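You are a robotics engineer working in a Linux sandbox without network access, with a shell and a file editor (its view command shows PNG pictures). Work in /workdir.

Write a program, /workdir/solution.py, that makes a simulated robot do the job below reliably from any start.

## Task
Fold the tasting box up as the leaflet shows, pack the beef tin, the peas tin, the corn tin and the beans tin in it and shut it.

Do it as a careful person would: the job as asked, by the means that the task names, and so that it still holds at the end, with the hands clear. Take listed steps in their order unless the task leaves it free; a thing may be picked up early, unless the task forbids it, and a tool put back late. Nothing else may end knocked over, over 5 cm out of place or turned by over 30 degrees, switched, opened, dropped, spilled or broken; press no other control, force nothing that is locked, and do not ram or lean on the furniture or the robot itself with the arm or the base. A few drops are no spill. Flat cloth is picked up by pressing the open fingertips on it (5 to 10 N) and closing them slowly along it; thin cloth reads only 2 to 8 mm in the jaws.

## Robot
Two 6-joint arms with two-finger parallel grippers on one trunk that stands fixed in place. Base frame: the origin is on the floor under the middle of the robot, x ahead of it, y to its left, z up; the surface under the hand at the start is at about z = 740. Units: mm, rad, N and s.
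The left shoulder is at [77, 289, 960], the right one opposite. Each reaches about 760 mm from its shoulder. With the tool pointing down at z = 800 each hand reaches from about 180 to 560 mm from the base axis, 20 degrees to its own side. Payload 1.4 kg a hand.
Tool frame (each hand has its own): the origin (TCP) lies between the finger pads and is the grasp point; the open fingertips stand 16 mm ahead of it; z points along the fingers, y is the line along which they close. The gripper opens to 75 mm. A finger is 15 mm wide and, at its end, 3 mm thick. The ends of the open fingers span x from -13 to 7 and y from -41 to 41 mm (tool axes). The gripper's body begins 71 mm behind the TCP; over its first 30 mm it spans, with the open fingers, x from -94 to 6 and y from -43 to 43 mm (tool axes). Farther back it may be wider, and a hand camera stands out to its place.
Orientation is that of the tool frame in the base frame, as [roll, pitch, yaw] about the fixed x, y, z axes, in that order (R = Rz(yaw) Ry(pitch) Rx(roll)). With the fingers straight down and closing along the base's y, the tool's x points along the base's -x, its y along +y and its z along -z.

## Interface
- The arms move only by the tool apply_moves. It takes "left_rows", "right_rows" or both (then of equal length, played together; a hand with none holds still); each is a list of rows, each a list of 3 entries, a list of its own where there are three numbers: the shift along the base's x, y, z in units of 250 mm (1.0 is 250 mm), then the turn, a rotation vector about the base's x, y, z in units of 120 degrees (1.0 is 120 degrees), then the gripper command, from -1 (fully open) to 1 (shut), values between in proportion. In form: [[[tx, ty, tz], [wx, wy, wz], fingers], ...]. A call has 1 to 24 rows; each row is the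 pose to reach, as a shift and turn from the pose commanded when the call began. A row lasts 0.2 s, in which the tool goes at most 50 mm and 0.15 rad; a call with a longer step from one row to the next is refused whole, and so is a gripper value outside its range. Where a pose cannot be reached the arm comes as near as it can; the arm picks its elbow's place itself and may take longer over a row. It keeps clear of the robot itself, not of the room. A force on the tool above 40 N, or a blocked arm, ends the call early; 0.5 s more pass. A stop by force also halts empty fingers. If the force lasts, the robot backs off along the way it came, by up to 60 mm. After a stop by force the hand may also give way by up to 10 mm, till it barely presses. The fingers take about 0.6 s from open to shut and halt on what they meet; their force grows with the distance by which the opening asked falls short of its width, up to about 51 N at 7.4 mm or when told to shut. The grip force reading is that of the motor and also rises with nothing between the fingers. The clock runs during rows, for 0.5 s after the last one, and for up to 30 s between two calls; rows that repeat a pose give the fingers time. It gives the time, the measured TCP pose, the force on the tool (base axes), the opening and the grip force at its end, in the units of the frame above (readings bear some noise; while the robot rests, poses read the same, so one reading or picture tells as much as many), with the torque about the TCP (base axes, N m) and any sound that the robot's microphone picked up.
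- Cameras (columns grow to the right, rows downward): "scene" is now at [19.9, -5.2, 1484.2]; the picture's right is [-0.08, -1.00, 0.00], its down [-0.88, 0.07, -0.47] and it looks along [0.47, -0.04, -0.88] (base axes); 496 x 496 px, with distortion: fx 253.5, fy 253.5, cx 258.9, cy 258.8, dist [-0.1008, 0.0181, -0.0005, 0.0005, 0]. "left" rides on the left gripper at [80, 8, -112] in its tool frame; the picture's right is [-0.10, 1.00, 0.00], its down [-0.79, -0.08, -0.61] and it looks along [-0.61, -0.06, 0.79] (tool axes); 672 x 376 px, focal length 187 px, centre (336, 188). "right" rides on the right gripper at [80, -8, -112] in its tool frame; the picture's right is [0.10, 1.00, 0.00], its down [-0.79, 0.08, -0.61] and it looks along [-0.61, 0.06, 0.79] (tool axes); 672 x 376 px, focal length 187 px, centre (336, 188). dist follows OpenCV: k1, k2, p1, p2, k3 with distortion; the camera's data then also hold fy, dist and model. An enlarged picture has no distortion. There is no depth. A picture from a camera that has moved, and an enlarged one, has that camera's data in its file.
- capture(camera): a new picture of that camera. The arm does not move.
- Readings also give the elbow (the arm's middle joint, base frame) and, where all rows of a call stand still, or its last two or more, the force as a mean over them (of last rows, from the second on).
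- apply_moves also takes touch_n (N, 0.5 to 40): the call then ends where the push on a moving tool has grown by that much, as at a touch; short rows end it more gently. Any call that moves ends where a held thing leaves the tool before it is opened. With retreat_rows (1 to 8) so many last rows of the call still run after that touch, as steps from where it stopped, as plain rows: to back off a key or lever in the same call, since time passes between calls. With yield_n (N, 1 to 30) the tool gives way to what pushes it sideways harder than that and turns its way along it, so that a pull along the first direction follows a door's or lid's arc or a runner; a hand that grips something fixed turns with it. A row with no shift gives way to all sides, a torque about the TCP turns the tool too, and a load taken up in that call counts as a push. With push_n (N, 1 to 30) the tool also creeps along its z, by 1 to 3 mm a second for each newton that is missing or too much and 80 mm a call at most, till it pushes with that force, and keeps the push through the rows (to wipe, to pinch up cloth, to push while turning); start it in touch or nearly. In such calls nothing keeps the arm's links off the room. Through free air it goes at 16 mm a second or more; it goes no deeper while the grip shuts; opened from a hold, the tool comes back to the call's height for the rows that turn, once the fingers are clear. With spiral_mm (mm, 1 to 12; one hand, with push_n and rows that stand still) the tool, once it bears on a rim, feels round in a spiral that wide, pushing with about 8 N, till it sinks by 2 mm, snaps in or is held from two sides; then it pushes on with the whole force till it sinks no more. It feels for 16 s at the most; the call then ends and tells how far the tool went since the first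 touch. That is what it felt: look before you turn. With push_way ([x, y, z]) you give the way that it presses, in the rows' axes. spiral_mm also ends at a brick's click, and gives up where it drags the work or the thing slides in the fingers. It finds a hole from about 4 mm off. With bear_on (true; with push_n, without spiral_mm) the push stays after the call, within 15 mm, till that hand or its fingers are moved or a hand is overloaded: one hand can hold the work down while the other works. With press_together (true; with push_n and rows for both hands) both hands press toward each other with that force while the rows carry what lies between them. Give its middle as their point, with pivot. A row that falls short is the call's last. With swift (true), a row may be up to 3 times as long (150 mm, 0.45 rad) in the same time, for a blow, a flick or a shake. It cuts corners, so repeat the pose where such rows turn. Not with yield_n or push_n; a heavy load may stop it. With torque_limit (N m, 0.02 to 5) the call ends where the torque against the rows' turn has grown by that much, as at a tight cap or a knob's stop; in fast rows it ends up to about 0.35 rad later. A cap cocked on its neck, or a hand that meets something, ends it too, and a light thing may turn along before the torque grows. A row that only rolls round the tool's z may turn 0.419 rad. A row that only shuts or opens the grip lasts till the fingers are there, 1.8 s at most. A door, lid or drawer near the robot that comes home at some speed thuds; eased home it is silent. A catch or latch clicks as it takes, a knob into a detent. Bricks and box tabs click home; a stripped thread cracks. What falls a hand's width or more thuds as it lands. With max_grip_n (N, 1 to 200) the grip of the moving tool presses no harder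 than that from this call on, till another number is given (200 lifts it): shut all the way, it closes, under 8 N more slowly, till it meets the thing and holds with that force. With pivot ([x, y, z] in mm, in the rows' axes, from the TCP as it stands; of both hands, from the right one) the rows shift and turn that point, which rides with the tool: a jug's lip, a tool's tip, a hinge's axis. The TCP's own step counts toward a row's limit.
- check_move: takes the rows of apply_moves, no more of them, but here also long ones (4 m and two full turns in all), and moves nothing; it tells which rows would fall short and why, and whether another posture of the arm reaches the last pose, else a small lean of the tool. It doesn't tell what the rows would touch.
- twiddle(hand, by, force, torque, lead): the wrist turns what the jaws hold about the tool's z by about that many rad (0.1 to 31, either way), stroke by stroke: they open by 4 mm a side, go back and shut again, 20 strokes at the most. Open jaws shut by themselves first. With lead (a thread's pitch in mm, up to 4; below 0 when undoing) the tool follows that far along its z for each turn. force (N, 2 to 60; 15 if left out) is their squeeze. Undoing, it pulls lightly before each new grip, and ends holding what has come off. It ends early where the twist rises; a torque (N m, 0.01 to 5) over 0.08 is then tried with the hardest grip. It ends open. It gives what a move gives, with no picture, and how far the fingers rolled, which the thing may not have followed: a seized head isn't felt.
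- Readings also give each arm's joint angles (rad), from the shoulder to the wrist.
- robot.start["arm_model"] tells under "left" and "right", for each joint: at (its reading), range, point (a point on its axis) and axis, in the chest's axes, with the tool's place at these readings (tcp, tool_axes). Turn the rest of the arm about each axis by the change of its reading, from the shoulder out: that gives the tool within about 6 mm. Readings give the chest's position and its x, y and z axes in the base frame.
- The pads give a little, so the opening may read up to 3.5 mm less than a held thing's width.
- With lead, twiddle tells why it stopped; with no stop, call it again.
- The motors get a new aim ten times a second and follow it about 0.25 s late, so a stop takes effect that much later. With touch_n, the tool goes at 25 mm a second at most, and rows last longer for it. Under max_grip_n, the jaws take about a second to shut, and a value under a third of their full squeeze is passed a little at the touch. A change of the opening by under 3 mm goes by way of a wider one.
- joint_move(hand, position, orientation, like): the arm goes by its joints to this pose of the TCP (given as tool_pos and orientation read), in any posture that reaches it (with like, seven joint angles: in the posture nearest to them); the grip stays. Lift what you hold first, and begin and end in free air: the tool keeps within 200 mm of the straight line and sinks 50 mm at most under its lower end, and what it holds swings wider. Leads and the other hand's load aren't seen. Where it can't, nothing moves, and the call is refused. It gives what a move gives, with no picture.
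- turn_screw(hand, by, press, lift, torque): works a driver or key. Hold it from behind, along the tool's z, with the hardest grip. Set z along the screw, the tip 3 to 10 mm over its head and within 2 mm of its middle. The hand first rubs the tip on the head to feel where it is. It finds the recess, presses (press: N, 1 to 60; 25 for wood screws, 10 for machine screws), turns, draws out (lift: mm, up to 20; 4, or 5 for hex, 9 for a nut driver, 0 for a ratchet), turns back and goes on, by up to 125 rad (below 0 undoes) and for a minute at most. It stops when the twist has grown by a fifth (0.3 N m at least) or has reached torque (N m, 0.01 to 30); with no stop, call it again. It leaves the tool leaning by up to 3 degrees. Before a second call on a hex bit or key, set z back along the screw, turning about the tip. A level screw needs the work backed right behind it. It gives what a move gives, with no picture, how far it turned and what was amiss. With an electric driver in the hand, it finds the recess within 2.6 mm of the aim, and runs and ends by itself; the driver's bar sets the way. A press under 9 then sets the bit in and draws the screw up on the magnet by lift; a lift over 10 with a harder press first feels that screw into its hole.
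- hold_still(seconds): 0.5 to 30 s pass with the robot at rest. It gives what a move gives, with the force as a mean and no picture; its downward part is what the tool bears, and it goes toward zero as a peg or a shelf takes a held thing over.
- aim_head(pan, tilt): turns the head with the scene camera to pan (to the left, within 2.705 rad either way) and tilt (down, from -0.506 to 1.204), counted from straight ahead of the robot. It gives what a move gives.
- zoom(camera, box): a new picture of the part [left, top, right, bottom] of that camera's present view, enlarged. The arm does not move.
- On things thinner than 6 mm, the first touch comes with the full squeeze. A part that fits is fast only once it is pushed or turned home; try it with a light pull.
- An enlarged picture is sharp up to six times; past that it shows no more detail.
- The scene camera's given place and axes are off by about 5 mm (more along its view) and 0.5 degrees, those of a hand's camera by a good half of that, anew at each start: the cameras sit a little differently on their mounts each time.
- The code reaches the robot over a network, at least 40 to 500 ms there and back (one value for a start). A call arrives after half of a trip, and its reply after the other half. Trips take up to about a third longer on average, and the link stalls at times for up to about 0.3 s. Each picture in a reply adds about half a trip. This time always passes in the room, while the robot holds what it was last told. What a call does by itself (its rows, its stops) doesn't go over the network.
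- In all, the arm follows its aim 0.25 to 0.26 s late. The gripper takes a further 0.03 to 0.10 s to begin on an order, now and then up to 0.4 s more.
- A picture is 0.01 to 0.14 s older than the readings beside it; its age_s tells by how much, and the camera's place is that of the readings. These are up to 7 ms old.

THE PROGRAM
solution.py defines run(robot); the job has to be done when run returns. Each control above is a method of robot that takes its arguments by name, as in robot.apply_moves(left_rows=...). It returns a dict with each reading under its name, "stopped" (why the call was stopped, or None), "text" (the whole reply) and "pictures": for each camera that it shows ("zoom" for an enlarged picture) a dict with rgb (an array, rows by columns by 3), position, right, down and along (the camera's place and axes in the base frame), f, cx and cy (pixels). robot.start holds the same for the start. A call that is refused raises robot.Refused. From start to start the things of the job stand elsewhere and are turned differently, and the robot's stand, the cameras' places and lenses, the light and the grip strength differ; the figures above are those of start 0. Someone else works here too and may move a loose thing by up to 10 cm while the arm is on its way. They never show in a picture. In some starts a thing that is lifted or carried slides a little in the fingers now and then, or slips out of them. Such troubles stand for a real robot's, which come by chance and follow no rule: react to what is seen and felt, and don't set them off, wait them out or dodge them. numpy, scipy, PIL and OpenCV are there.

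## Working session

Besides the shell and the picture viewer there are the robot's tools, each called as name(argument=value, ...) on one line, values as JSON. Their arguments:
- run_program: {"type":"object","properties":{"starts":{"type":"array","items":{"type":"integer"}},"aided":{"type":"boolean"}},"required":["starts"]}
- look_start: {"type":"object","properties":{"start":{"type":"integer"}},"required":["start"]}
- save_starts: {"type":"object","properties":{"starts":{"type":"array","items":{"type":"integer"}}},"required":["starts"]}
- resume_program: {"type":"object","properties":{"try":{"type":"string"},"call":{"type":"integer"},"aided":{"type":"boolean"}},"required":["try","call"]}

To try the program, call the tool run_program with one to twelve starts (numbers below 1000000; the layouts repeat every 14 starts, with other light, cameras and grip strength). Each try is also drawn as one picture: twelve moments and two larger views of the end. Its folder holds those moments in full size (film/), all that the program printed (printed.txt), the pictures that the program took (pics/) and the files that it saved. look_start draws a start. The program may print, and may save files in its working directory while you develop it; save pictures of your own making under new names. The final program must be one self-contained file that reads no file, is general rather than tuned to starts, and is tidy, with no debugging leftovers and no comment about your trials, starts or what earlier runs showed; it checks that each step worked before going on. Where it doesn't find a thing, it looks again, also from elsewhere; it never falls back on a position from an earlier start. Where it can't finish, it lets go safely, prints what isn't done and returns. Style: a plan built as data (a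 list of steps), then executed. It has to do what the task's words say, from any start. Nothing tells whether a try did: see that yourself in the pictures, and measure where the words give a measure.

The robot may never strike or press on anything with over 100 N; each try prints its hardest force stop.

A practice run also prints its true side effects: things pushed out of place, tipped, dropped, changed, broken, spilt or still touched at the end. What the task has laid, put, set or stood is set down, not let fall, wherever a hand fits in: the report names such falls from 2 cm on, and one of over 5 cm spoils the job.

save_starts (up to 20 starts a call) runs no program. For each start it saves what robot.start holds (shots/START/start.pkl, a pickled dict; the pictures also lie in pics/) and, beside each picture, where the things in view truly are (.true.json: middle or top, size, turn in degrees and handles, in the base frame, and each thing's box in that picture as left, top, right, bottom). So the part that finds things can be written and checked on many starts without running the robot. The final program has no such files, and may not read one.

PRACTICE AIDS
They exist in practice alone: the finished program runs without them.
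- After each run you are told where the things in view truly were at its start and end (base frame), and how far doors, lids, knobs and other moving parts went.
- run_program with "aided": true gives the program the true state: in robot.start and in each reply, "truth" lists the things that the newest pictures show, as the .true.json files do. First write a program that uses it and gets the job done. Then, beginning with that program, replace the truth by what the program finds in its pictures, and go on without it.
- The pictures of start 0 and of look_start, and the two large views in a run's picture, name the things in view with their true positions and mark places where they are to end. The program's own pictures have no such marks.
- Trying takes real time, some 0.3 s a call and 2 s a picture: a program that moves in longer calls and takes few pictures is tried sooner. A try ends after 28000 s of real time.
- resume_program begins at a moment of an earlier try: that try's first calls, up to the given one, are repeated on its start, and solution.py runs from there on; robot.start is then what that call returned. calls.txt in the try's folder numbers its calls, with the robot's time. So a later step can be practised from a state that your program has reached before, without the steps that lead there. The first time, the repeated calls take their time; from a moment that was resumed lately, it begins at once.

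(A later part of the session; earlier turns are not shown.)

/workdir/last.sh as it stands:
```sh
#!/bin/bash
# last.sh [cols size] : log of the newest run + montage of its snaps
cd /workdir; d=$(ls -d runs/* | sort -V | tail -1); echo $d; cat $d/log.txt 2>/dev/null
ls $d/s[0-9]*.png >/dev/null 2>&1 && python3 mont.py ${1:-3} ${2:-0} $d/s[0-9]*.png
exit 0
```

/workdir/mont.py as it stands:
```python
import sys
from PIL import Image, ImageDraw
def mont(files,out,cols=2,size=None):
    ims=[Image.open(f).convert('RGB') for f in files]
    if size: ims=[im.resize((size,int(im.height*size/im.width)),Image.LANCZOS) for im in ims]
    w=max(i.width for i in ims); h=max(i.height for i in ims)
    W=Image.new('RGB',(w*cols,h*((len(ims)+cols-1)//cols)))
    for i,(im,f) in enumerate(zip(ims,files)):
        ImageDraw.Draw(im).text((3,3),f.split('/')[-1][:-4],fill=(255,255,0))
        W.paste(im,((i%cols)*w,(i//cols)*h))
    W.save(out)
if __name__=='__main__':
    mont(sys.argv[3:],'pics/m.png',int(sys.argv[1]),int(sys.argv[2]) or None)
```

run_program(starts=[10], aided=true)

```text
start 10: the program crashed; ended at 113 s after 72 calls; force stops 0; side effects: tasting box is still touched; picture: runs/022_start10/film.png
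truly, at the start (base frame, mm): tasting box middle [403.0, 40.0, 741.0], turned -86.0 degrees; beef tin middle [214.0, 257.0, 750.0], turned 88.0 degrees; tasting box inside top [405.0, 40.0, 743.0], turned -86.0 degrees; peas tin middle [488.0, 292.0, 750.0], turned 14.0 degrees; corn tin middle [229.0, -272.0, 750.0], turned -59.0 degrees; beans tin middle [345.0, -193.0, 750.0], turned -159.0 degrees; tasting box right front ear middle [311.0, -77.0, 741.0], turned to -0.0 degrees (shut 90.0, open 0.0); tasting box right side middle [410.0, -70.0, 741.0], turned to 0.0 degrees (shut 90.0, open 0.0); tasting box left front ear middle [296.0, 143.0, 741.0], turned to -0.0 degrees (shut 90.0, open 0.0); tasting box right back ear middle [507.0, -63.0, 741.0], turned to 0.0 degrees (shut 90.0, open 0.0); tasting box left side middle [396.0, 150.0, 741.0], turned to 0.0 degrees (shut 90.0, open 0.0); tasting box front wall middle [306.0, 33.0, 741.0], turned to -0.0 degrees (shut 90.0, open 0.0); tasting box wall top middle [279.0, 31.0, 741.0], turned to -0.0 degrees (shut 90.0, open 0.0); tasting box inner wall middle [252.0, 30.0, 741.0], turned to 0.0 degrees (shut 90.0, open 0.0); tasting box back wall middle [501.0, 46.0, 741.0], turned to -0.0 degrees (shut 90.0, open 0.0); tasting box left back ear middle [493.0, 156.0, 741.0], turned to 0.0 degrees (shut 90.0, open 0.0)
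truly, at the end (base frame, mm): tasting box middle [401.0, 10.0, 741.0], turned -87.0 degrees; beef tin middle [214.0, 257.0, 750.0], turned 88.0 degrees; tasting box inside top [403.0, 10.0, 743.0], turned -87.0 degrees; peas tin middle [488.0, 292.0, 750.0], turned 14.0 degrees; corn tin middle [229.0, -272.0, 750.0], turned -59.0 degrees; beans tin middle [345.0, -193.0, 750.0], turned -159.0 degrees; tasting box left side middle [396.0, 120.0, 742.0], turned to 0.2 degrees (shut 90.0, open 0.0); tasting box inner wall middle [250.0, 3.0, 742.0], turned to 0.7 degrees (shut 90.0, open 0.0); tasting box left back ear middle [493.0, 125.0, 742.0], turned to 0.2 degrees (shut 90.0, open 0.0); tasting box wall top middle [277.0, 4.0, 742.0], turned to 0.5 degrees (shut 90.0, open 0.0); tasting box front wall middle [304.0, 5.0, 742.0], turned to -0.0 degrees (shut 90.0, open 0.0); tasting box right front ear middle [307.0, -105.0, 742.0], turned to -0.0 degrees (shut 90.0, open 0.0); tasting box back wall middle [499.0, 15.0, 742.0], turned to 0.2 degrees (shut 90.0, open 0.0); tasting box left front ear middle [296.0, 115.0, 742.0], turned to -0.0 degrees (shut 90.0, open 0.0); tasting box left lid wing middle [589.0, 120.0, 742.0], turned to 0.0 degrees (shut 90.0, open 0.0); tasting box lid middle [591.0, 20.0, 742.0], turned to -0.2 degrees (shut 90.0, open 0.0)
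truly, parts that move: tasting box right front ear turns from 90 (shut) to 0 (open) degrees: -0 at the start, -0 to -0 on the way, -0 at the end; tasting box right side turns from 90 (shut) to 0 (open) degrees: 0 at the start, -0.1 to 10.4 on the way, 0.9 at the end; tasting box left front ear turns from 90 (shut) to 0 (open) degrees: -0 at the start, -0 to -0 on the way, -0 at the end; tasting box right back ear turns from 90 (shut) to 0 (open) degrees: 0 at the start, 0 to 0.1 on the way, 0.1 at the end; tasting box left side turns from 90 (shut) to 0 (open) degrees: 0 at the start, 0 to 0.2 on the way, 0.2 at the end; tasting box front wall turns from 90 (shut) to 0 (open) degrees: -0 at the start, -0 to 8.3 on the way, -0 at the end; tasting box wall top turns from 90 (shut) to 0 (open) degrees: -0 at the start, -0 to 4.9 on the way, 0.5 at the end; tasting box inner wall turns from 90 (shut) to 0 (open) degrees: 0 at the start, 0 to 4.2 on the way, 0.7 at the end
Traceback (most recent call last):
  File "solution.py", line 218, in run
    b.go(h,[T(14,up+4),T(14,35)]); b.resync(h)
                                   ~~~~~~~~^^^
  File "solution.py", line 132, in resync
    p,R=s.cmd[h]; s.call("joint_move",hand=h,position=p.tolist(),orientation=Ro.from_matrix(R).as_euler('xyz').tolist())
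                  ~~~~~~^^^^^^^^^^^^^^^^^^^^^^^^^^^^^^^^^^^^^^^^^^^^^^^^^^^^^^^^^^^^^^^^^^^^^^^^^^^^^^^^^^^^^^^^^^^^^^^^
  File "solution.py", line 90, in call
    return s.note(getattr(s.robot,name)(**kw))
                  ~~~~~~~~~~~~~~~~~~~~~^^^^^^
Refused: it found no way there; nothing moved
```

```bash
cd /workdir && ./last.sh 3 480
```

```text
runs/022_start10
side -20 4 [ 6.9 -3.3  7.9] 0.0s 3.7/4.2 ; 1.1s 4.5/5.2 ; 2.2s 4.7/5.3 ; 4.8s 5.1/5.6 ; 9.3s 5.6/6.1
side -38 4 [11.4 -2.2  4.9] 0.0s 6.2/6.4 ; 1.1s 6.7/6.9 ; 2.2s 6.9/7.0 ; 4.7s 7.4/7.3 ; 9.3s 8.0/7.8
side -55 4 [16.2 -1.7  4.9] 0.0s 6.6/7.0 ; 1.1s 7.1/7.7 ; 2.1s 7.3/7.9 ; 4.7s 7.8/8.4 ; 9.3s 8.4/8.9
side -38 10 [ 6.7 -2.  11.6] 0.0s 3.4/3.6 ; 1.1s 3.6/4.0 ; 2.1s 3.8/4.1 ; 4.7s 4.2/4.5 ; 9.3s 4.7/4.9
side -20 10 [ 9.9 -0.9 14.2] 0.0s 1.8/2.0 ; 1.1s 2.1/2.4 ; 2.2s 2.2/2.5 ; 4.8s 2.5/2.7 ; 9.3s 3.0/3.1
[57] end: | RS=1 box[0 0 1] y-88 t0  
front -20 4 [ 2.4 -7.4  2.7] 0.0s 20.6/22.6 ; 1.1s 21.5/23.4 ; 2.2s 21.6/23.4 ; 4.7s 1.0/23.9
```

```bash
cd /workdir; ls; cat mk.sh last.sh
```

```text
__pycache__
an1.py
an2.py
an3.py
an4.py
an5.py
an6.py
an7.py
an8.py
cal10.py
cal_016_start10.pkl
cal_016_start5.pkl
chk.py
e1.py
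e2.py
e3.py
e4.py
e5.py
geo.py
kin.py
last.sh
lib.py
lib2.py
mk.sh
mkcal.py
model.py
mont.py
outl.py
pics
plot.py
rect.py
runs
shots
solution.py
st.py
start0
t1.py
#!/bin/bash
cd /workdir; cat cal10.py lib2.py "$@" > solution.py; python3 -m py_compile solution.py
#!/bin/bash
# last.sh [cols size] : log of the newest run + montage of its snaps
cd /workdir; d=$(ls -d runs/* | sort -V | tail -1); echo $d; cat $d/log.txt 2>/dev/null
ls $d/s[0-9]*.png >/dev/null 2>&1 && python3 mont.py ${1:-3} ${2:-0} $d/s[0-9]*.png
exit 0
```

```bash
cd /workdir; cat cal10.py | cut -c1-300; cat lib2.py
```

```text
CAL={'model': {'left': {'at': [0.46775, 0.15202, 0.0, 1.53065, 1.45211, 1.57708, 0.45658], 'range': [[-2.58309, 3.01942], [-1.53589, 2.05949], [0.0, 0.0], [0.03491, 3.05433], [-1.53589, 1.53589], [0.03491, 3.10669], [-2.05949, 2.05949]], 'point': [[60.0, 300.0, -40.9], [77.8, 291.0, 0.0], [77.8, 291
import numpy as np, cv2, time, pickle
from PIL import Image
from scipy.spatial.transform import Rotation as Ro
np.set_printoptions(precision=1, suppress=True, linewidth=200)
LOG=open("log.txt","w")
def log(*a): print(*a,file=LOG,flush=True)
HANDS=("left","right")
def unit(v): v=np.array(v,float); return v/np.linalg.norm(v)
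def frame(z,x):
    z=unit(z); x=np.array(x,float); x=unit(x-z*(x@z)); return np.array([x,np.cross(z,x),z]).T
def rot(axis,deg): return Ro.from_rotvec(unit(axis)*np.radians(deg)).as_matrix()
def rv(R): return Ro.from_matrix(R).as_rotvec()
def proj(p,X):
    d=np.asarray(X,float)-p['position']; z=d@p['along']; x=(d@p['right'])/z; y=(d@p['down'])/z
    if 'dist' in p:
        k1,k2,p1,p2,k3=p['dist']; r=x*x+y*y; s=1+k1*r+k2*r*r+k3*r**3
        x,y=x*s+2*p1*x*y+p2*(r+2*x*x), y*s+p1*(r+2*y*y)+2*p2*x*y
    return np.stack([p['cx']+p['f']*x, p['cy']+p.get('fy',p['f'])*y],-1)
JOINTS=[0,1,3,4,5,6]
def spin(a,t):
    K=np.array([[0,-a[2],a[1]],[a[2],0,-a[0]],[-a[1],a[0],0]]); return np.eye(3)+np.sin(t)*K+(1-np.cos(t))*K@K
class Arm:
    def __init__(s,m,chest=(0,0,960.)):
        s.at=np.array(m["at"])[JOINTS]; s.range=np.array(m["range"])[JOINTS]
        s.pt=np.array(m["point"])[JOINTS]+chest; s.ax=np.array([unit(a) for a in np.array(m["axis"])[JOINTS]])
        s.tcp=np.array(m["tcp"])+chest; s.R=Ro.from_matrix(np.array(m["tool_axes"]).T).as_matrix()
    def chain(s,q):
        R=np.eye(3); t=np.zeros(3); P=[]; A=[]
        for i in range(6):
            P.append(R@s.pt[i]+t); A.append(R@s.ax[i]); D=spin(A[-1],q[i]-s.at[i]); t=P[-1]+D@(t-P[-1]); R=D@R
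        return R@s.tcp+t,R@s.R,np.array(P),np.array(A)
    def fk(s,q): return s.chain(q)[:2]
    def jac(s,q,at=None):
        p,R,P,A=s.chain(q); return np.vstack([np.cross(A,(p if at is None else at)-P).T,A.T])
    def ik(s,p,R,q=None,n=40,margin=0.0):
        q=np.array([0.4,0.8,1.4,0.9,1.57,0.4] if q is None else q,float); w=np.array([1,1,1,200,200,200.])
        for _ in range(n):
            p0,R0,P,A=s.chain(q); e=np.r_[p-p0,rv(R@R0.T)]*w
            if np.linalg.norm(e)<0.02: break
            J=np.vstack([np.cross(A,p0-P).T,A.T])*w[:,None]
            d=np.linalg.solve(J.T@J+30*np.eye(6),J.T@e); d*=min(1,0.4/np.abs(d).max())
            q=np.clip(q+d,s.range[:,0]+margin,s.range[:,1]-margin)
        return q,np.linalg.norm(e)

SIDE={"left":-1,"right":1}; OTHER={"left":"right","right":"left"}
def way(h,tip,z,x,op=0,f=None):
    """box-frame way point given for the right hand, mirrored for the left; f: direction in which the finger lies whose inner face is at tip"""
    m=np.array([SIDE[h],1,1.]); R=frame(m*z,m*x); p=m*tip
    if f is not None: p=p-R[:,1]*np.sign(R[:,1]@(m*f))*op/2
    return p,R,op
class Bot:
    def __init__(s,robot):
        s.robot=robot; s.r=robot.start; s.scene=None
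        s.arm={h:Arm(CAL['model'][h]) for h in HANDS}; s.off={h:np.array(CAL[h]) for h in HANDS}
        s.truth={}; s.note(s.r); s.n=0; s.O=np.zeros(3); s.B=np.eye(3); s.rec=[]
        s.cmd={}; s.aim={}; s.op={h:min(75,s.r[h+"_opening"]) for h in HANDS}
        for h in HANDS: s.sync(h)
    def sync(s,h): s.cmd[h]=s.read(h); s.aim[h]=s.true(h)
    def note(s,r):
        if "time" in r and "left_tool_pos" in r: s.r=r
        for t in r.get("truth",[]) or []: s.truth[t["name"].replace("tasting box ","")]=t
        s.seen=[t["name"].replace("tasting box ","") for t in r.get("truth",[]) or []]
        return r
    def boxframe(s):
        b=s.truth["tasting box"]; s.O=np.array([b["centre"][0],b["centre"][1],740.]); s.B=rot([0,0,1],b["yaw"])
    def W(s,*a): return s.O+s.B@np.array(a,float).ravel()
    def loc(s,p): return s.B.T@(p-s.O)
    def q(s,h): return np.array(s.r[h+"_joint angles"])[JOINTS]
    def read(s,h): return np.array(s.r[h+"_tool_pos"],float), Ro.from_euler('xyz',s.r[h+"_orientation"]).as_matrix()
    def true(s,h):
        """true tip and axes, base frame"""
        p,R=s.read(h); q=s.q(h); p0,R0=s.arm[h].fk(q); p1,R1=s.arm[h].fk(q+s.off[h]); R=R1@R0.T@R
        return p+p1-p0+16*R[:,2],R
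    def toread(s,h,tip,R,q):
        p=tip-16*R[:,2]; q,err=s.arm[h].ik(p,R,q); p0,R0=s.arm[h].fk(q); p1,R1=s.arm[h].fk(q-s.off[h])
        return p+p1-p0,R1@R0.T@R,q,err
    def angles(s):
        ab=lambda n:''.join(w[0] for w in n.split()).upper() if n not in("lid",) else "LID"
        b=s.truth.get("tasting box")
        return " ".join("%s=%.0f"%(ab(n),t["now"]) for n,t in sorted(s.truth.items()) if "now" in t and n in s.seen and abs(t["now"])>0.6 and (not s.only or ab(n) in s.only))+(" box%s y%.0f t%s"%(s.loc(np.array(b["centre"])).round().astype(int),b["yaw"],b["tilt"]) if b else "")
    only=None; verbose=False
    def show(s,tag,hands=()):
        o="[%d] %s:"%(s.n,tag); I=lambda a:str(np.round(a).astype(int).tolist()).replace(" ","")
        for h in ([hands] if isinstance(hands,str) else hands):
            p,R=s.true(h); o+=" %s p%s e%s F%s o%.0f"%(h[0],I(s.loc(p)),I(s.B.T@(p-s.aim[h][0])),I(s.B.T@np.array(s.r[h+"_force"])),s.r[h+"_opening"])
        log(o,"|",s.angles(),("STOP "+str(s.r["stopped"])[8:70]) if s.r.get("stopped") else "", s.r.get("sound","") )
    def call(s,name,**kw):
        s.n+=1
        return s.note(getattr(s.robot,name)(**kw))
    def solve(s,h,w):
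        return min((s.arm[h].ik(w[0]-16*w[1][:,2],w[1],[.6,.7,1.6,.6,1.57,q6],n=50) for q6 in(-1.2,1.2)),key=lambda t:t[1])[0]
    def path(s,h,a,c):
        w=rv(c[1]@a[1].T)
        if np.linalg.norm(w)<1: return (lambda t:Ro.from_rotvec(w*t).as_matrix()@a[1]),np.linalg.norm(w)
        q0,q1=s.solve(h,a),s.solve(h,c); Rs=[s.arm[h].fk(q0+(q1-q0)*t)[1] for t in np.linspace(0,1,13)]; Rs[0]=a[1]; Rs[-1]=c[1]
        from scipy.spatial.transform import Slerp
        f=Slerp(np.linspace(0,1,13),Ro.from_matrix(Rs))
        return (lambda t:f(min(t,1)).as_matrix()),12*max(np.linalg.norm(rv(B@A.T)) for A,B in zip(Rs,Rs[1:]))
    def go(s,h=None,w=None,step=40,turn=0.13,rest=0,base=False,ways=None,**kw):
        ways=ways or {h:w}
        ways={h:[(t[0],t[1],t[2]) if base else (s.W(t[0]),s.B@t[1],t[2]) for t in (w if isinstance(w,list) else [w])] for h,w in ways.items()}
        n=max(len(w) for w in ways.values()); cur={h:(*s.aim[h],s.op[h]) for h in ways}; rows={h:[] for h in ways}
        for i in range(n):
            nxt={h:w[min(i,len(w)-1)] for h,w in ways.items()}
            paths={h:s.path(h,cur[h],nxt[h]) for h in ways}
            m=max(max(np.linalg.norm(nxt[h][0]-cur[h][0])/step,paths[h][1]/turn) for h in ways)
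            m=max(1,int(np.ceil(m-1e-6)))
            for h in ways:
                (p0,R0,g0),(p1,R1,g1)=cur[h],nxt[h]
                for k in range(1,m+1): rows[h].append((p0+(p1-p0)*k/m,paths[h][0](k/m),g0+(g1-g0)*k/m))
            cur=nxt
        rd={}
        for h in ways:
            rows[h]+=[rows[h][-1]]*rest; q=s.q(h); rd[h]=[]; worst=0
            for p,R,g in rows[h]:
                p1,R1,q,err=s.toread(h,p,R,q); rd[h].append((p1,R1,g)); worst=max(worst,err)
            if worst>2: log("   ik",h,"%.0f"%worst,q)
            assert worst<60
        for a in range(0,len(rd[h]),24):
            args={h+"_rows":[[((p-s.cmd[h][0])/250).tolist(),(rv(R@s.cmd[h][1].T)/np.radians(120)).tolist(),float(np.clip(1-g/37.5,-1,1))] for p,R,g in rd[h][a:a+24]] for h in ways}
            r=s.call("apply_moves",**args,**kw)
            for h in ways:
                s.cmd[h]=rd[h][a:a+24][-1][:2]; s.aim[h]=rows[h][a:a+24][-1][:2]; s.op[h]=rows[h][a:a+24][-1][2]
            if s.verbose or max(np.linalg.norm(s.true(h)[0]-s.aim[h][0]) for h in ways)>55: log("   TEXT",s.n,r["text"][:r["text"].find("time")][:400].replace("\n"," "))
            if r["stopped"]:
                for h in ways: s.sync(h)
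                s.show("stopped",list(ways)); return r
        return r
    def here(s,h,d=(0,0,0),op=None): return s.loc(s.aim[h][0])+np.array(d)*[SIDE[h],1,1],s.B.T@s.aim[h][1],s.op[h] if op is None else op
    def resync(s,h):
        p,R=s.cmd[h]; s.call("joint_move",hand=h,position=p.tolist(),orientation=Ro.from_matrix(R).as_euler('xyz').tolist())
    def hold(s,h,u,v,z=(-.5,0,-1),x=(0,-1,0),n=20,op=0):
        s.go(h,[way(h,(u,v,90),z,x,op),way(h,(u,v,6),z,x,op)],rest=1)
        s.go(h,s.here(h),rest=2,push_n=n,push_way=[0,0,-1],bear_on=True); s.sync(h)
    def unhold(s,h):
        s.go(h,s.here(h,(0,0,100))); s.resync(h)
    def look(s):
        s.scene=s.call("capture",camera="scene")["pictures"]["scene"]; s.boxframe()
    def snap(s,name,at=(0,0,0),half=50,cam="scene"):
        if cam=="scene":
            if s.scene is None: s.look()
            u,v=proj(s.scene,s.W(at)); r=s.call("zoom",camera="scene",box=[int(u-half),int(v-half),int(u+half),int(v+half)]); p=r["pictures"]["zoom"]
        else: p=s.call("capture",camera=cam)["pictures"][cam]
        Image.fromarray((255*(p["rgb"]/255.)**0.7).astype(np.uint8)).save("s%03d_%s.png"%(s.n,name)); return p
    def park(s,hands=HANDS):
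        s.go(ways={h:(np.array([330,-SIDE[h]*230,900.]),frame([0,SIDE[h]*.3,-1],[-1,0,0]),s.op[h]) for h in hands},base=True)
```

```bash
cd /workdir; cat st.py; cat e3.py; cat model.py; cat chk.py; cat t1.py
```

```text
def D(a): return np.array([-np.sin(np.radians(a)),np.cos(np.radians(a)),0])   # 0=+v, 90=-u
def back(w,d): return (w[0]-d*w[1][:,2],w[1],w[2])
def poke(b,h,T,out,name,need):
    """T(r,w): way point r mm outside the edge"""
    b.go(h,[T(12,90),T(10,10)])
    for k in range(4):
        b.go(h,[T(9,8),T(9,-2)],step=8)
        r=b.go(h,T(-38,-2),step=6,push_n=4,push_way=[0,0,-1]); b.show("push",h)
        if b.n<9: log(r["text"])
        b.go(h,out,step=25); b.show("up",h)
        if b.truth[name]["now"]>need: return True
        b.go(h,T(10,35)); b.resync(h); b.show("off",h)
def side_up(b,h):
    g=OTHER[h]; name=h+" side"
    b.hold(g,35,-15,n=20); b.boxframe()
    T=lambda r,w:way(h,(133.5+r,0,w),(-.25,0,-1),(0,-1,0),75,(1,0,0))
    poke(b,h,T,[T(-40,15),T(-45,34),T(-62,44)],name,25)
    b.go(h,[T(0,44),T(6,80)]); b.resync(h); b.show("off")
    C=lambda u,w:way(h,(u,0,w),(-.6,0,-.8),(0,-1,0))
    b.go(h,C(160,80),rest=2)
    b.go(h,C(150,14))
    b.go(h,[C(115,16),C(100,27),C(80,35),C(55,28)],step=15,rest=1); b.show("fold",h)
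    b.go(h,[C(70,40),C(135,70)]); b.show("off")
    b.unhold(g); b.park(); b.look()
def ears_in(b,h):
    g=OTHER[h]; b.hold(g,20,-15); b.boxframe()
    al=np.radians(b.truth[h+" side"]["now"]); d=np.array([np.cos(al),0,np.sin(al)]); n=np.array([-np.sin(al),0,np.cos(al)])
    def E(sv,phi,xa,tilt,r=42,a=14):
        p=np.array([86.5,70.7*sv,1.5])+a*d+r*(np.cos(np.radians(phi))*np.array([0,sv,0])+np.sin(np.radians(phi))*n)
        return way(h,p,(-np.tan(np.radians(tilt)),0,-1),D(xa))
    for sv,xa,tilt,phis in ((-1,115,30,(-25,10,35,55)),(-1,300,35,(0,40,65,90,115,135,152)),(1,160,30,(-25,10,40,65,90,115,135,148))):
        W=[E(sv,f,xa,tilt if f<60 else 22) for f in phis]; W[0]=E(sv,phis[0],xa,tilt,50,18)
        b.go(h,[back(W[0],90),W[0]]); b.show("ear0",h)
        b.go(h,W[1:3],step=15); b.show("ear40",h)
        b.go(h,W[3:],step=15,rest=1); b.show("ear",h)
        b.go(h,[E(sv,f,xa,25) for f in ((120,90,55) if phis[-1]>100 else (30,10))]); b.go(h,b.here(h,(35,0,80))); b.show("off")
    b.unhold(g); b.park(); b.look()
def front_up(b):
    h="right"; g="left"; b.hold(g,45,25,z=(-.45,0,-1),x=(1,0,0)); b.boxframe(); b.only=None
    T=lambda r,w,t=14,op=75:way(h,(15,-171.5-r,w),(0,np.tan(np.radians(t)),-1),(1,0,0),op,(0,-1,0))
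    A=lambda th,r:(-97.5+r*np.cos(np.radians(th)),1.5+r*np.sin(np.radians(th)))
    poke(b,h,T,[T(-35,15),T(*A(35,75))],"front wall",10)
    for th in (60,90,100):
        b.go(h,T(*A(th,75)),step=15); b.show("th%d"%th,h)
    b.go(h,[T(*A(60,80)),T(*A(35,80)),T(-20,130)]); b.resync(h); b.show("off",h)
def roll_plain(b):
    h="right"; I=lambda v,w,t,op:way(h,(15,v,w),(0,np.tan(np.radians(t)),-1),(1,0,0),op,(0,1,0))
    b.go(h,[I(-160,110,14,10),I(-160,55,14,10)]); b.show("low",h)
    for v,w in ((-120,70),(-75,80),(-50,80),(-35,78),(-25,72),(-15,62),(-15,50),(-22,35),(-35,25)):
        b.go(h,I(v,w,14,10),step=15); b.show("roll",h)
    b.snap("front",(0,-50,20),35); b.snap("c",cam="left"); b.look()
    b.go(h,I(-60,130,14,10)); b.show("off")
def run(robot):
    b=Bot(robot); b.park(); b.look(); b.show("start")
    for h in ("right","left"): b.only=[h[0].upper()+k for k in("S","FE","BE")]; side_up(b,h)
    b.only=None; b.show("sides done")
    for h in ("right","left"): b.only=[h[0].upper()+k for k in("S","FE","BE")]; ears_in(b,h)
    b.only=None; b.snap("ears"); b.look(); b.show("ears done")
    front_up(b); roll_plain(b)
def mirror(half): return half+[(-u,v) for u,v in half[::-1]]
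PANELS={ # name: parent, point on crease, direction away from the crease, outline
 "floor":(None,(0,0),(0,1),mirror([(86.5,-74),(86.5,74)])),
 "front wall":("floor",(0,-74),(0,-1),mirror([(87,-121),(87,-74)])),
 "wall top":("front wall",(0,-121),(0,-1),mirror([(83,-127.6),(83,-121)])),
 "inner wall":("wall top",(0,-127.6),(0,-1),mirror([(30,-171.5),(32,-174.5),(62,-174.5),(64,-171.5),(80,-171.5),(83,-127.6)])),
 "back wall":("floor",(0,74),(0,1),mirror([(86,74),(86,121)])),
 "lid":("back wall",(0,121),(0,1),mirror([(82,121),(82,257)])),
 "tuck flap":("lid",(0,257),(0,1),mirror([(76,257),(65,296)])),
}
for h_,s_ in (("right",1),("left",-1)):
    for n_,par_,pt_,d_,o_ in (("side","floor",(86.5,0),(1,0),[(86.5,-71),(133.5,-71),(133.5,71),(86.5,71)]),
        ("front ear",h_+" side",(110,-70.7),(0,-1),[(89,-129.5),(121,-129.5),(131.5,-110),(131.5,-70.7),(89,-70.7)]),
        ("back ear",h_+" side",(110,70.7),(0,1),[(89,70.7),(131.5,70.7),(131.5,104.5),(121,124),(89,124)]),
        ("lid wing","lid",(82,190),(1,0),[(82,126),(89,126),(97,130),(105,139),(113,152),(120,167),(120,236),(82,250)])):
        PANELS[h_+" "+n_]=(par_,(s_*pt_[0],pt_[1]),(s_*d_[0],d_[1]),[(s_*u,v) for u,v in o_][::s_])
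def folded(ang):
    """name -> (R,t): flat (u,v,w) -> box frame"""
    T={"floor":(np.eye(3),np.zeros(3))}
    for n,(par,pt,d,_) in PANELS.items():
        if par is None: continue
        R=spin(np.array([d[1],-d[0],0.]),np.radians(ang.get(n,0))); c=np.array([*pt,1.5]); R0,t0=T[par]
        T[n]=(R0@R,R0@(c-R@c)+t0)
    return T
import sys
exec(open('cal10.py').read()); exec(open('lib2.py').read().replace('open("log.txt","w")','sys.stdout')); exec(open('model.py').read())
from PIL import ImageDraw
ARM={h:Arm(CAL['model'][h]) for h in HANDS}
def hand(op):
    P={}
    zs=np.r_[np.arange(16,-30,-2.),np.arange(-30,-72,-4.)]
    for sg in(1,-1):
        L=[]
        for z in zs:
            x0=np.interp(-z,[-16,-8,65],[-6,-13,-94]); t=np.interp(-z,[-16,13,26,71],[3,6,12,19])
            for x in np.linspace(x0,7,max(3,int((7-x0)/4))): L+=[(x,sg*op/2,z),(x,sg*(op/2+t),z)]
        P['f%+d'%sg]=np.array(L)
    g=lambda a,b,n:np.linspace(a,b,n)
    P['body']=np.array([(x,y,z) for x in g(-94,6,14) for y in g(-45,45,13) for z in(-71,-86,-101)]+[(-44+32*np.cos(a),32*np.sin(a),z) for a in g(0,6,12) for z in g(-101,-200,8)])
    P['cam']=np.array([(x,y,z) for x in g(65,102,4) for y in g(-22,22,4) for z in g(-105,-148,4)]+[(x,0,-145) for x in g(-10,65,8)])
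    return P
def dist(X,name,T):
    R,t=T[name]; L=(X-t)@R; poly=np.array(PANELS[name][3],np.float32); a=poly; b=np.roll(poly,-1,0); d=b-a
    s=np.clip(((L[:,None,:2]-a)*d).sum(2)/(d*d).sum(1),0,1); e=np.linalg.norm(L[:,None,:2]-a-s[...,None]*d,axis=2).min(1)
    y=L[:,None,1]; x=L[:,None,0]; ins=(((a[:,1]>y)!=(b[:,1]>y))&(x<a[:,0]+(y-a[:,1])*d[:,0]/np.where(d[:,1]==0,1e-9,d[:,1]))).sum(1)%2==1
    return np.hypot(np.where(ins,0,e),np.maximum(np.abs(L[:,2]-1.5)-1.5,0))
AB=lambda n:''.join(w[0] for w in n.split()).upper() if n not in("lid","floor") else n.upper()
FULL={AB(n):n for n in PANELS}
def A(**k): return {FULL[a]:v for a,v in k.items()}
def ikq(h,w,O=(410,0),yaw=0):
    B=rot([0,0,1],yaw-90); R=B@w[1]; p=np.array([*O,740.])+B@w[0]-16*R[:,2]
    best=None
    for q6 in(0,1.5,-1.5):
        q,e=ARM[h].ik(p,R,[.6,.7,1.6,.6,1.57,q6],n=60)
        if best is None or e<best[1]-.1: best=q,e
        if e<.1: break
    q,e=best; m=np.degrees(np.minimum(q-ARM[h].range[:,0],ARM[h].range[:,1]-q)); return q,e,m
def check(h,w,ang,tag='',lim=7,**k):
    T=folded(ang); o=''
    for part,P in hand(w[2]).items():
        X=w[0]+(P-[0,0,16])@w[1].T
        if X[:,2].min()<(lim+10 if part[0]!='f' else 0): o+=' %s-table %.0f'%(part,X[:,2].min())
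        for n in PANELS:
            d=dist(X,n,T)
            if d.min()<lim:
                up=16-P[d<d.min()+.3,2]; o+=' %s-%s %.0f@%.0f'%(part,AB(n),d.min(),up.min())+('-%.0f'%up.max() if up.max()>up.min()+2 else '')
    q,e,m=ikq(h,w,**k); print(tag,np.round(w[0]).astype(int),'IK%s j%d:%.0f'%(' FAIL%.0f'%e if e>.5 else '',m.argmin()+1,m.min()),o)
def draw(items,out='pics/m.png',S=1.6,size=480,c=(0,0,50)):
    """items: list of (ang,[ways],view) view: 'u','v','w' or vector"""
    ims=[]
    for ang,ws,view in items:
        V={'u':np.array([[0,1,0],[0,0,-1]]),'v':np.array([[1,0,0],[0,0,-1]]),'w':np.array([[1,0,0],[0,-1,0]]),'i':np.array([[.8,.6,0],[.3,-.4,-.87]])}[view]
        im=Image.new('RGB',(size,size),'white'); d=ImageDraw.Draw(im); f=lambda X:(np.array(X)-c)@V.T*S+size/2
        for w in ws:
            for part,P in hand(w[2]).items():
                for u,v in f(w[0]+(P-[0,0,16])@w[1].T): d.point((u,v),fill={'b':'gray','c':'green'}.get(part[0],'blue'))
                if part[0]=='f': d.polygon([tuple(x) for x in cv2.convexHull(f(w[0]+(P-[0,0,16])@w[1].T).astype(np.float32))[:,0]],outline='blue')
        T=folded(ang)
        for n,(_,_,_,o) in PANELS.items():
            X=np.c_[o,np.full(len(o),1.5)]@T[n][0].T+T[n][1]; d.polygon([tuple(x) for x in f(X)],outline='brown')
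        ims.append(np.array(im))
    Image.fromarray(np.hstack(ims)).save(out)
def D(a): return np.array([-np.sin(np.radians(a)),np.cos(np.radians(a)),0])
exec(open('chk.py').read())
h='right'
def E(sv,phi,xa,z,r=42,a=14,al=68,off=0):
    al=np.radians(al); d=np.array([np.cos(al),0,np.sin(al)]); n=np.array([-np.sin(al),0,np.cos(al)])
    c,s=np.cos(np.radians(phi)),np.sin(np.radians(phi)); e=c*np.array([0,sv,0])+s*n; m=-s*np.array([0,sv,0])+c*n
    return way(h,np.array([86.5,70.7*sv,1.5])+a*d+r*e-off*m,z,D(xa))
for xa,z in((325,(-1.1,0,-1)),(315,(-1.1,0,-1)),(300,(-1.1,0.3,-1)),(330,(-.9,0,-1))):
    print(xa,z)
    for phi in(0,30,60):
        check(h,E(-1,phi,xa,z,off=8),A(RS=68,LS=68,RFE=phi),phi)
for xa,z in((290,(-.36,0.1,-1)),(270,(-.36,0.2,-1))):
    print(xa,z)
    for phi in(60,90,120,150):
        check(h,E(-1,phi,xa,z,off=8),A(RS=68,LS=68,RFE=phi),phi)
for xa,z in((165,(-.6,0,-1)),(140,(-.6,0,-1)),(180,(-.36,-.1,-1))):
    print('back',xa,z)
    for phi in(0,30,60,90,120,150):
        check(h,E(1,phi,xa,z,off=8),A(RS=68,LS=68,RBE=phi),phi)
print('inward tilt at front')
for ob in(0,20,35,50):
  for be in (60,110,120,130,140,150):
    up=np.array([0,-np.cos(np.radians(be)),np.sin(np.radians(be))]); z=-(np.cos(np.radians(ob))*up+np.sin(np.radians(ob))*np.array([1,0,0]))
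    for x in((1,0,0),):
        check(h,way(h,np.array([30,-120,10])+12*up,z,x,3),A(RS=65,LS=65,RFE=78,LFE=78,FW=10,WT=(be-10)/2,IW=(be-10)/2),(ob,be),lim=5)
```

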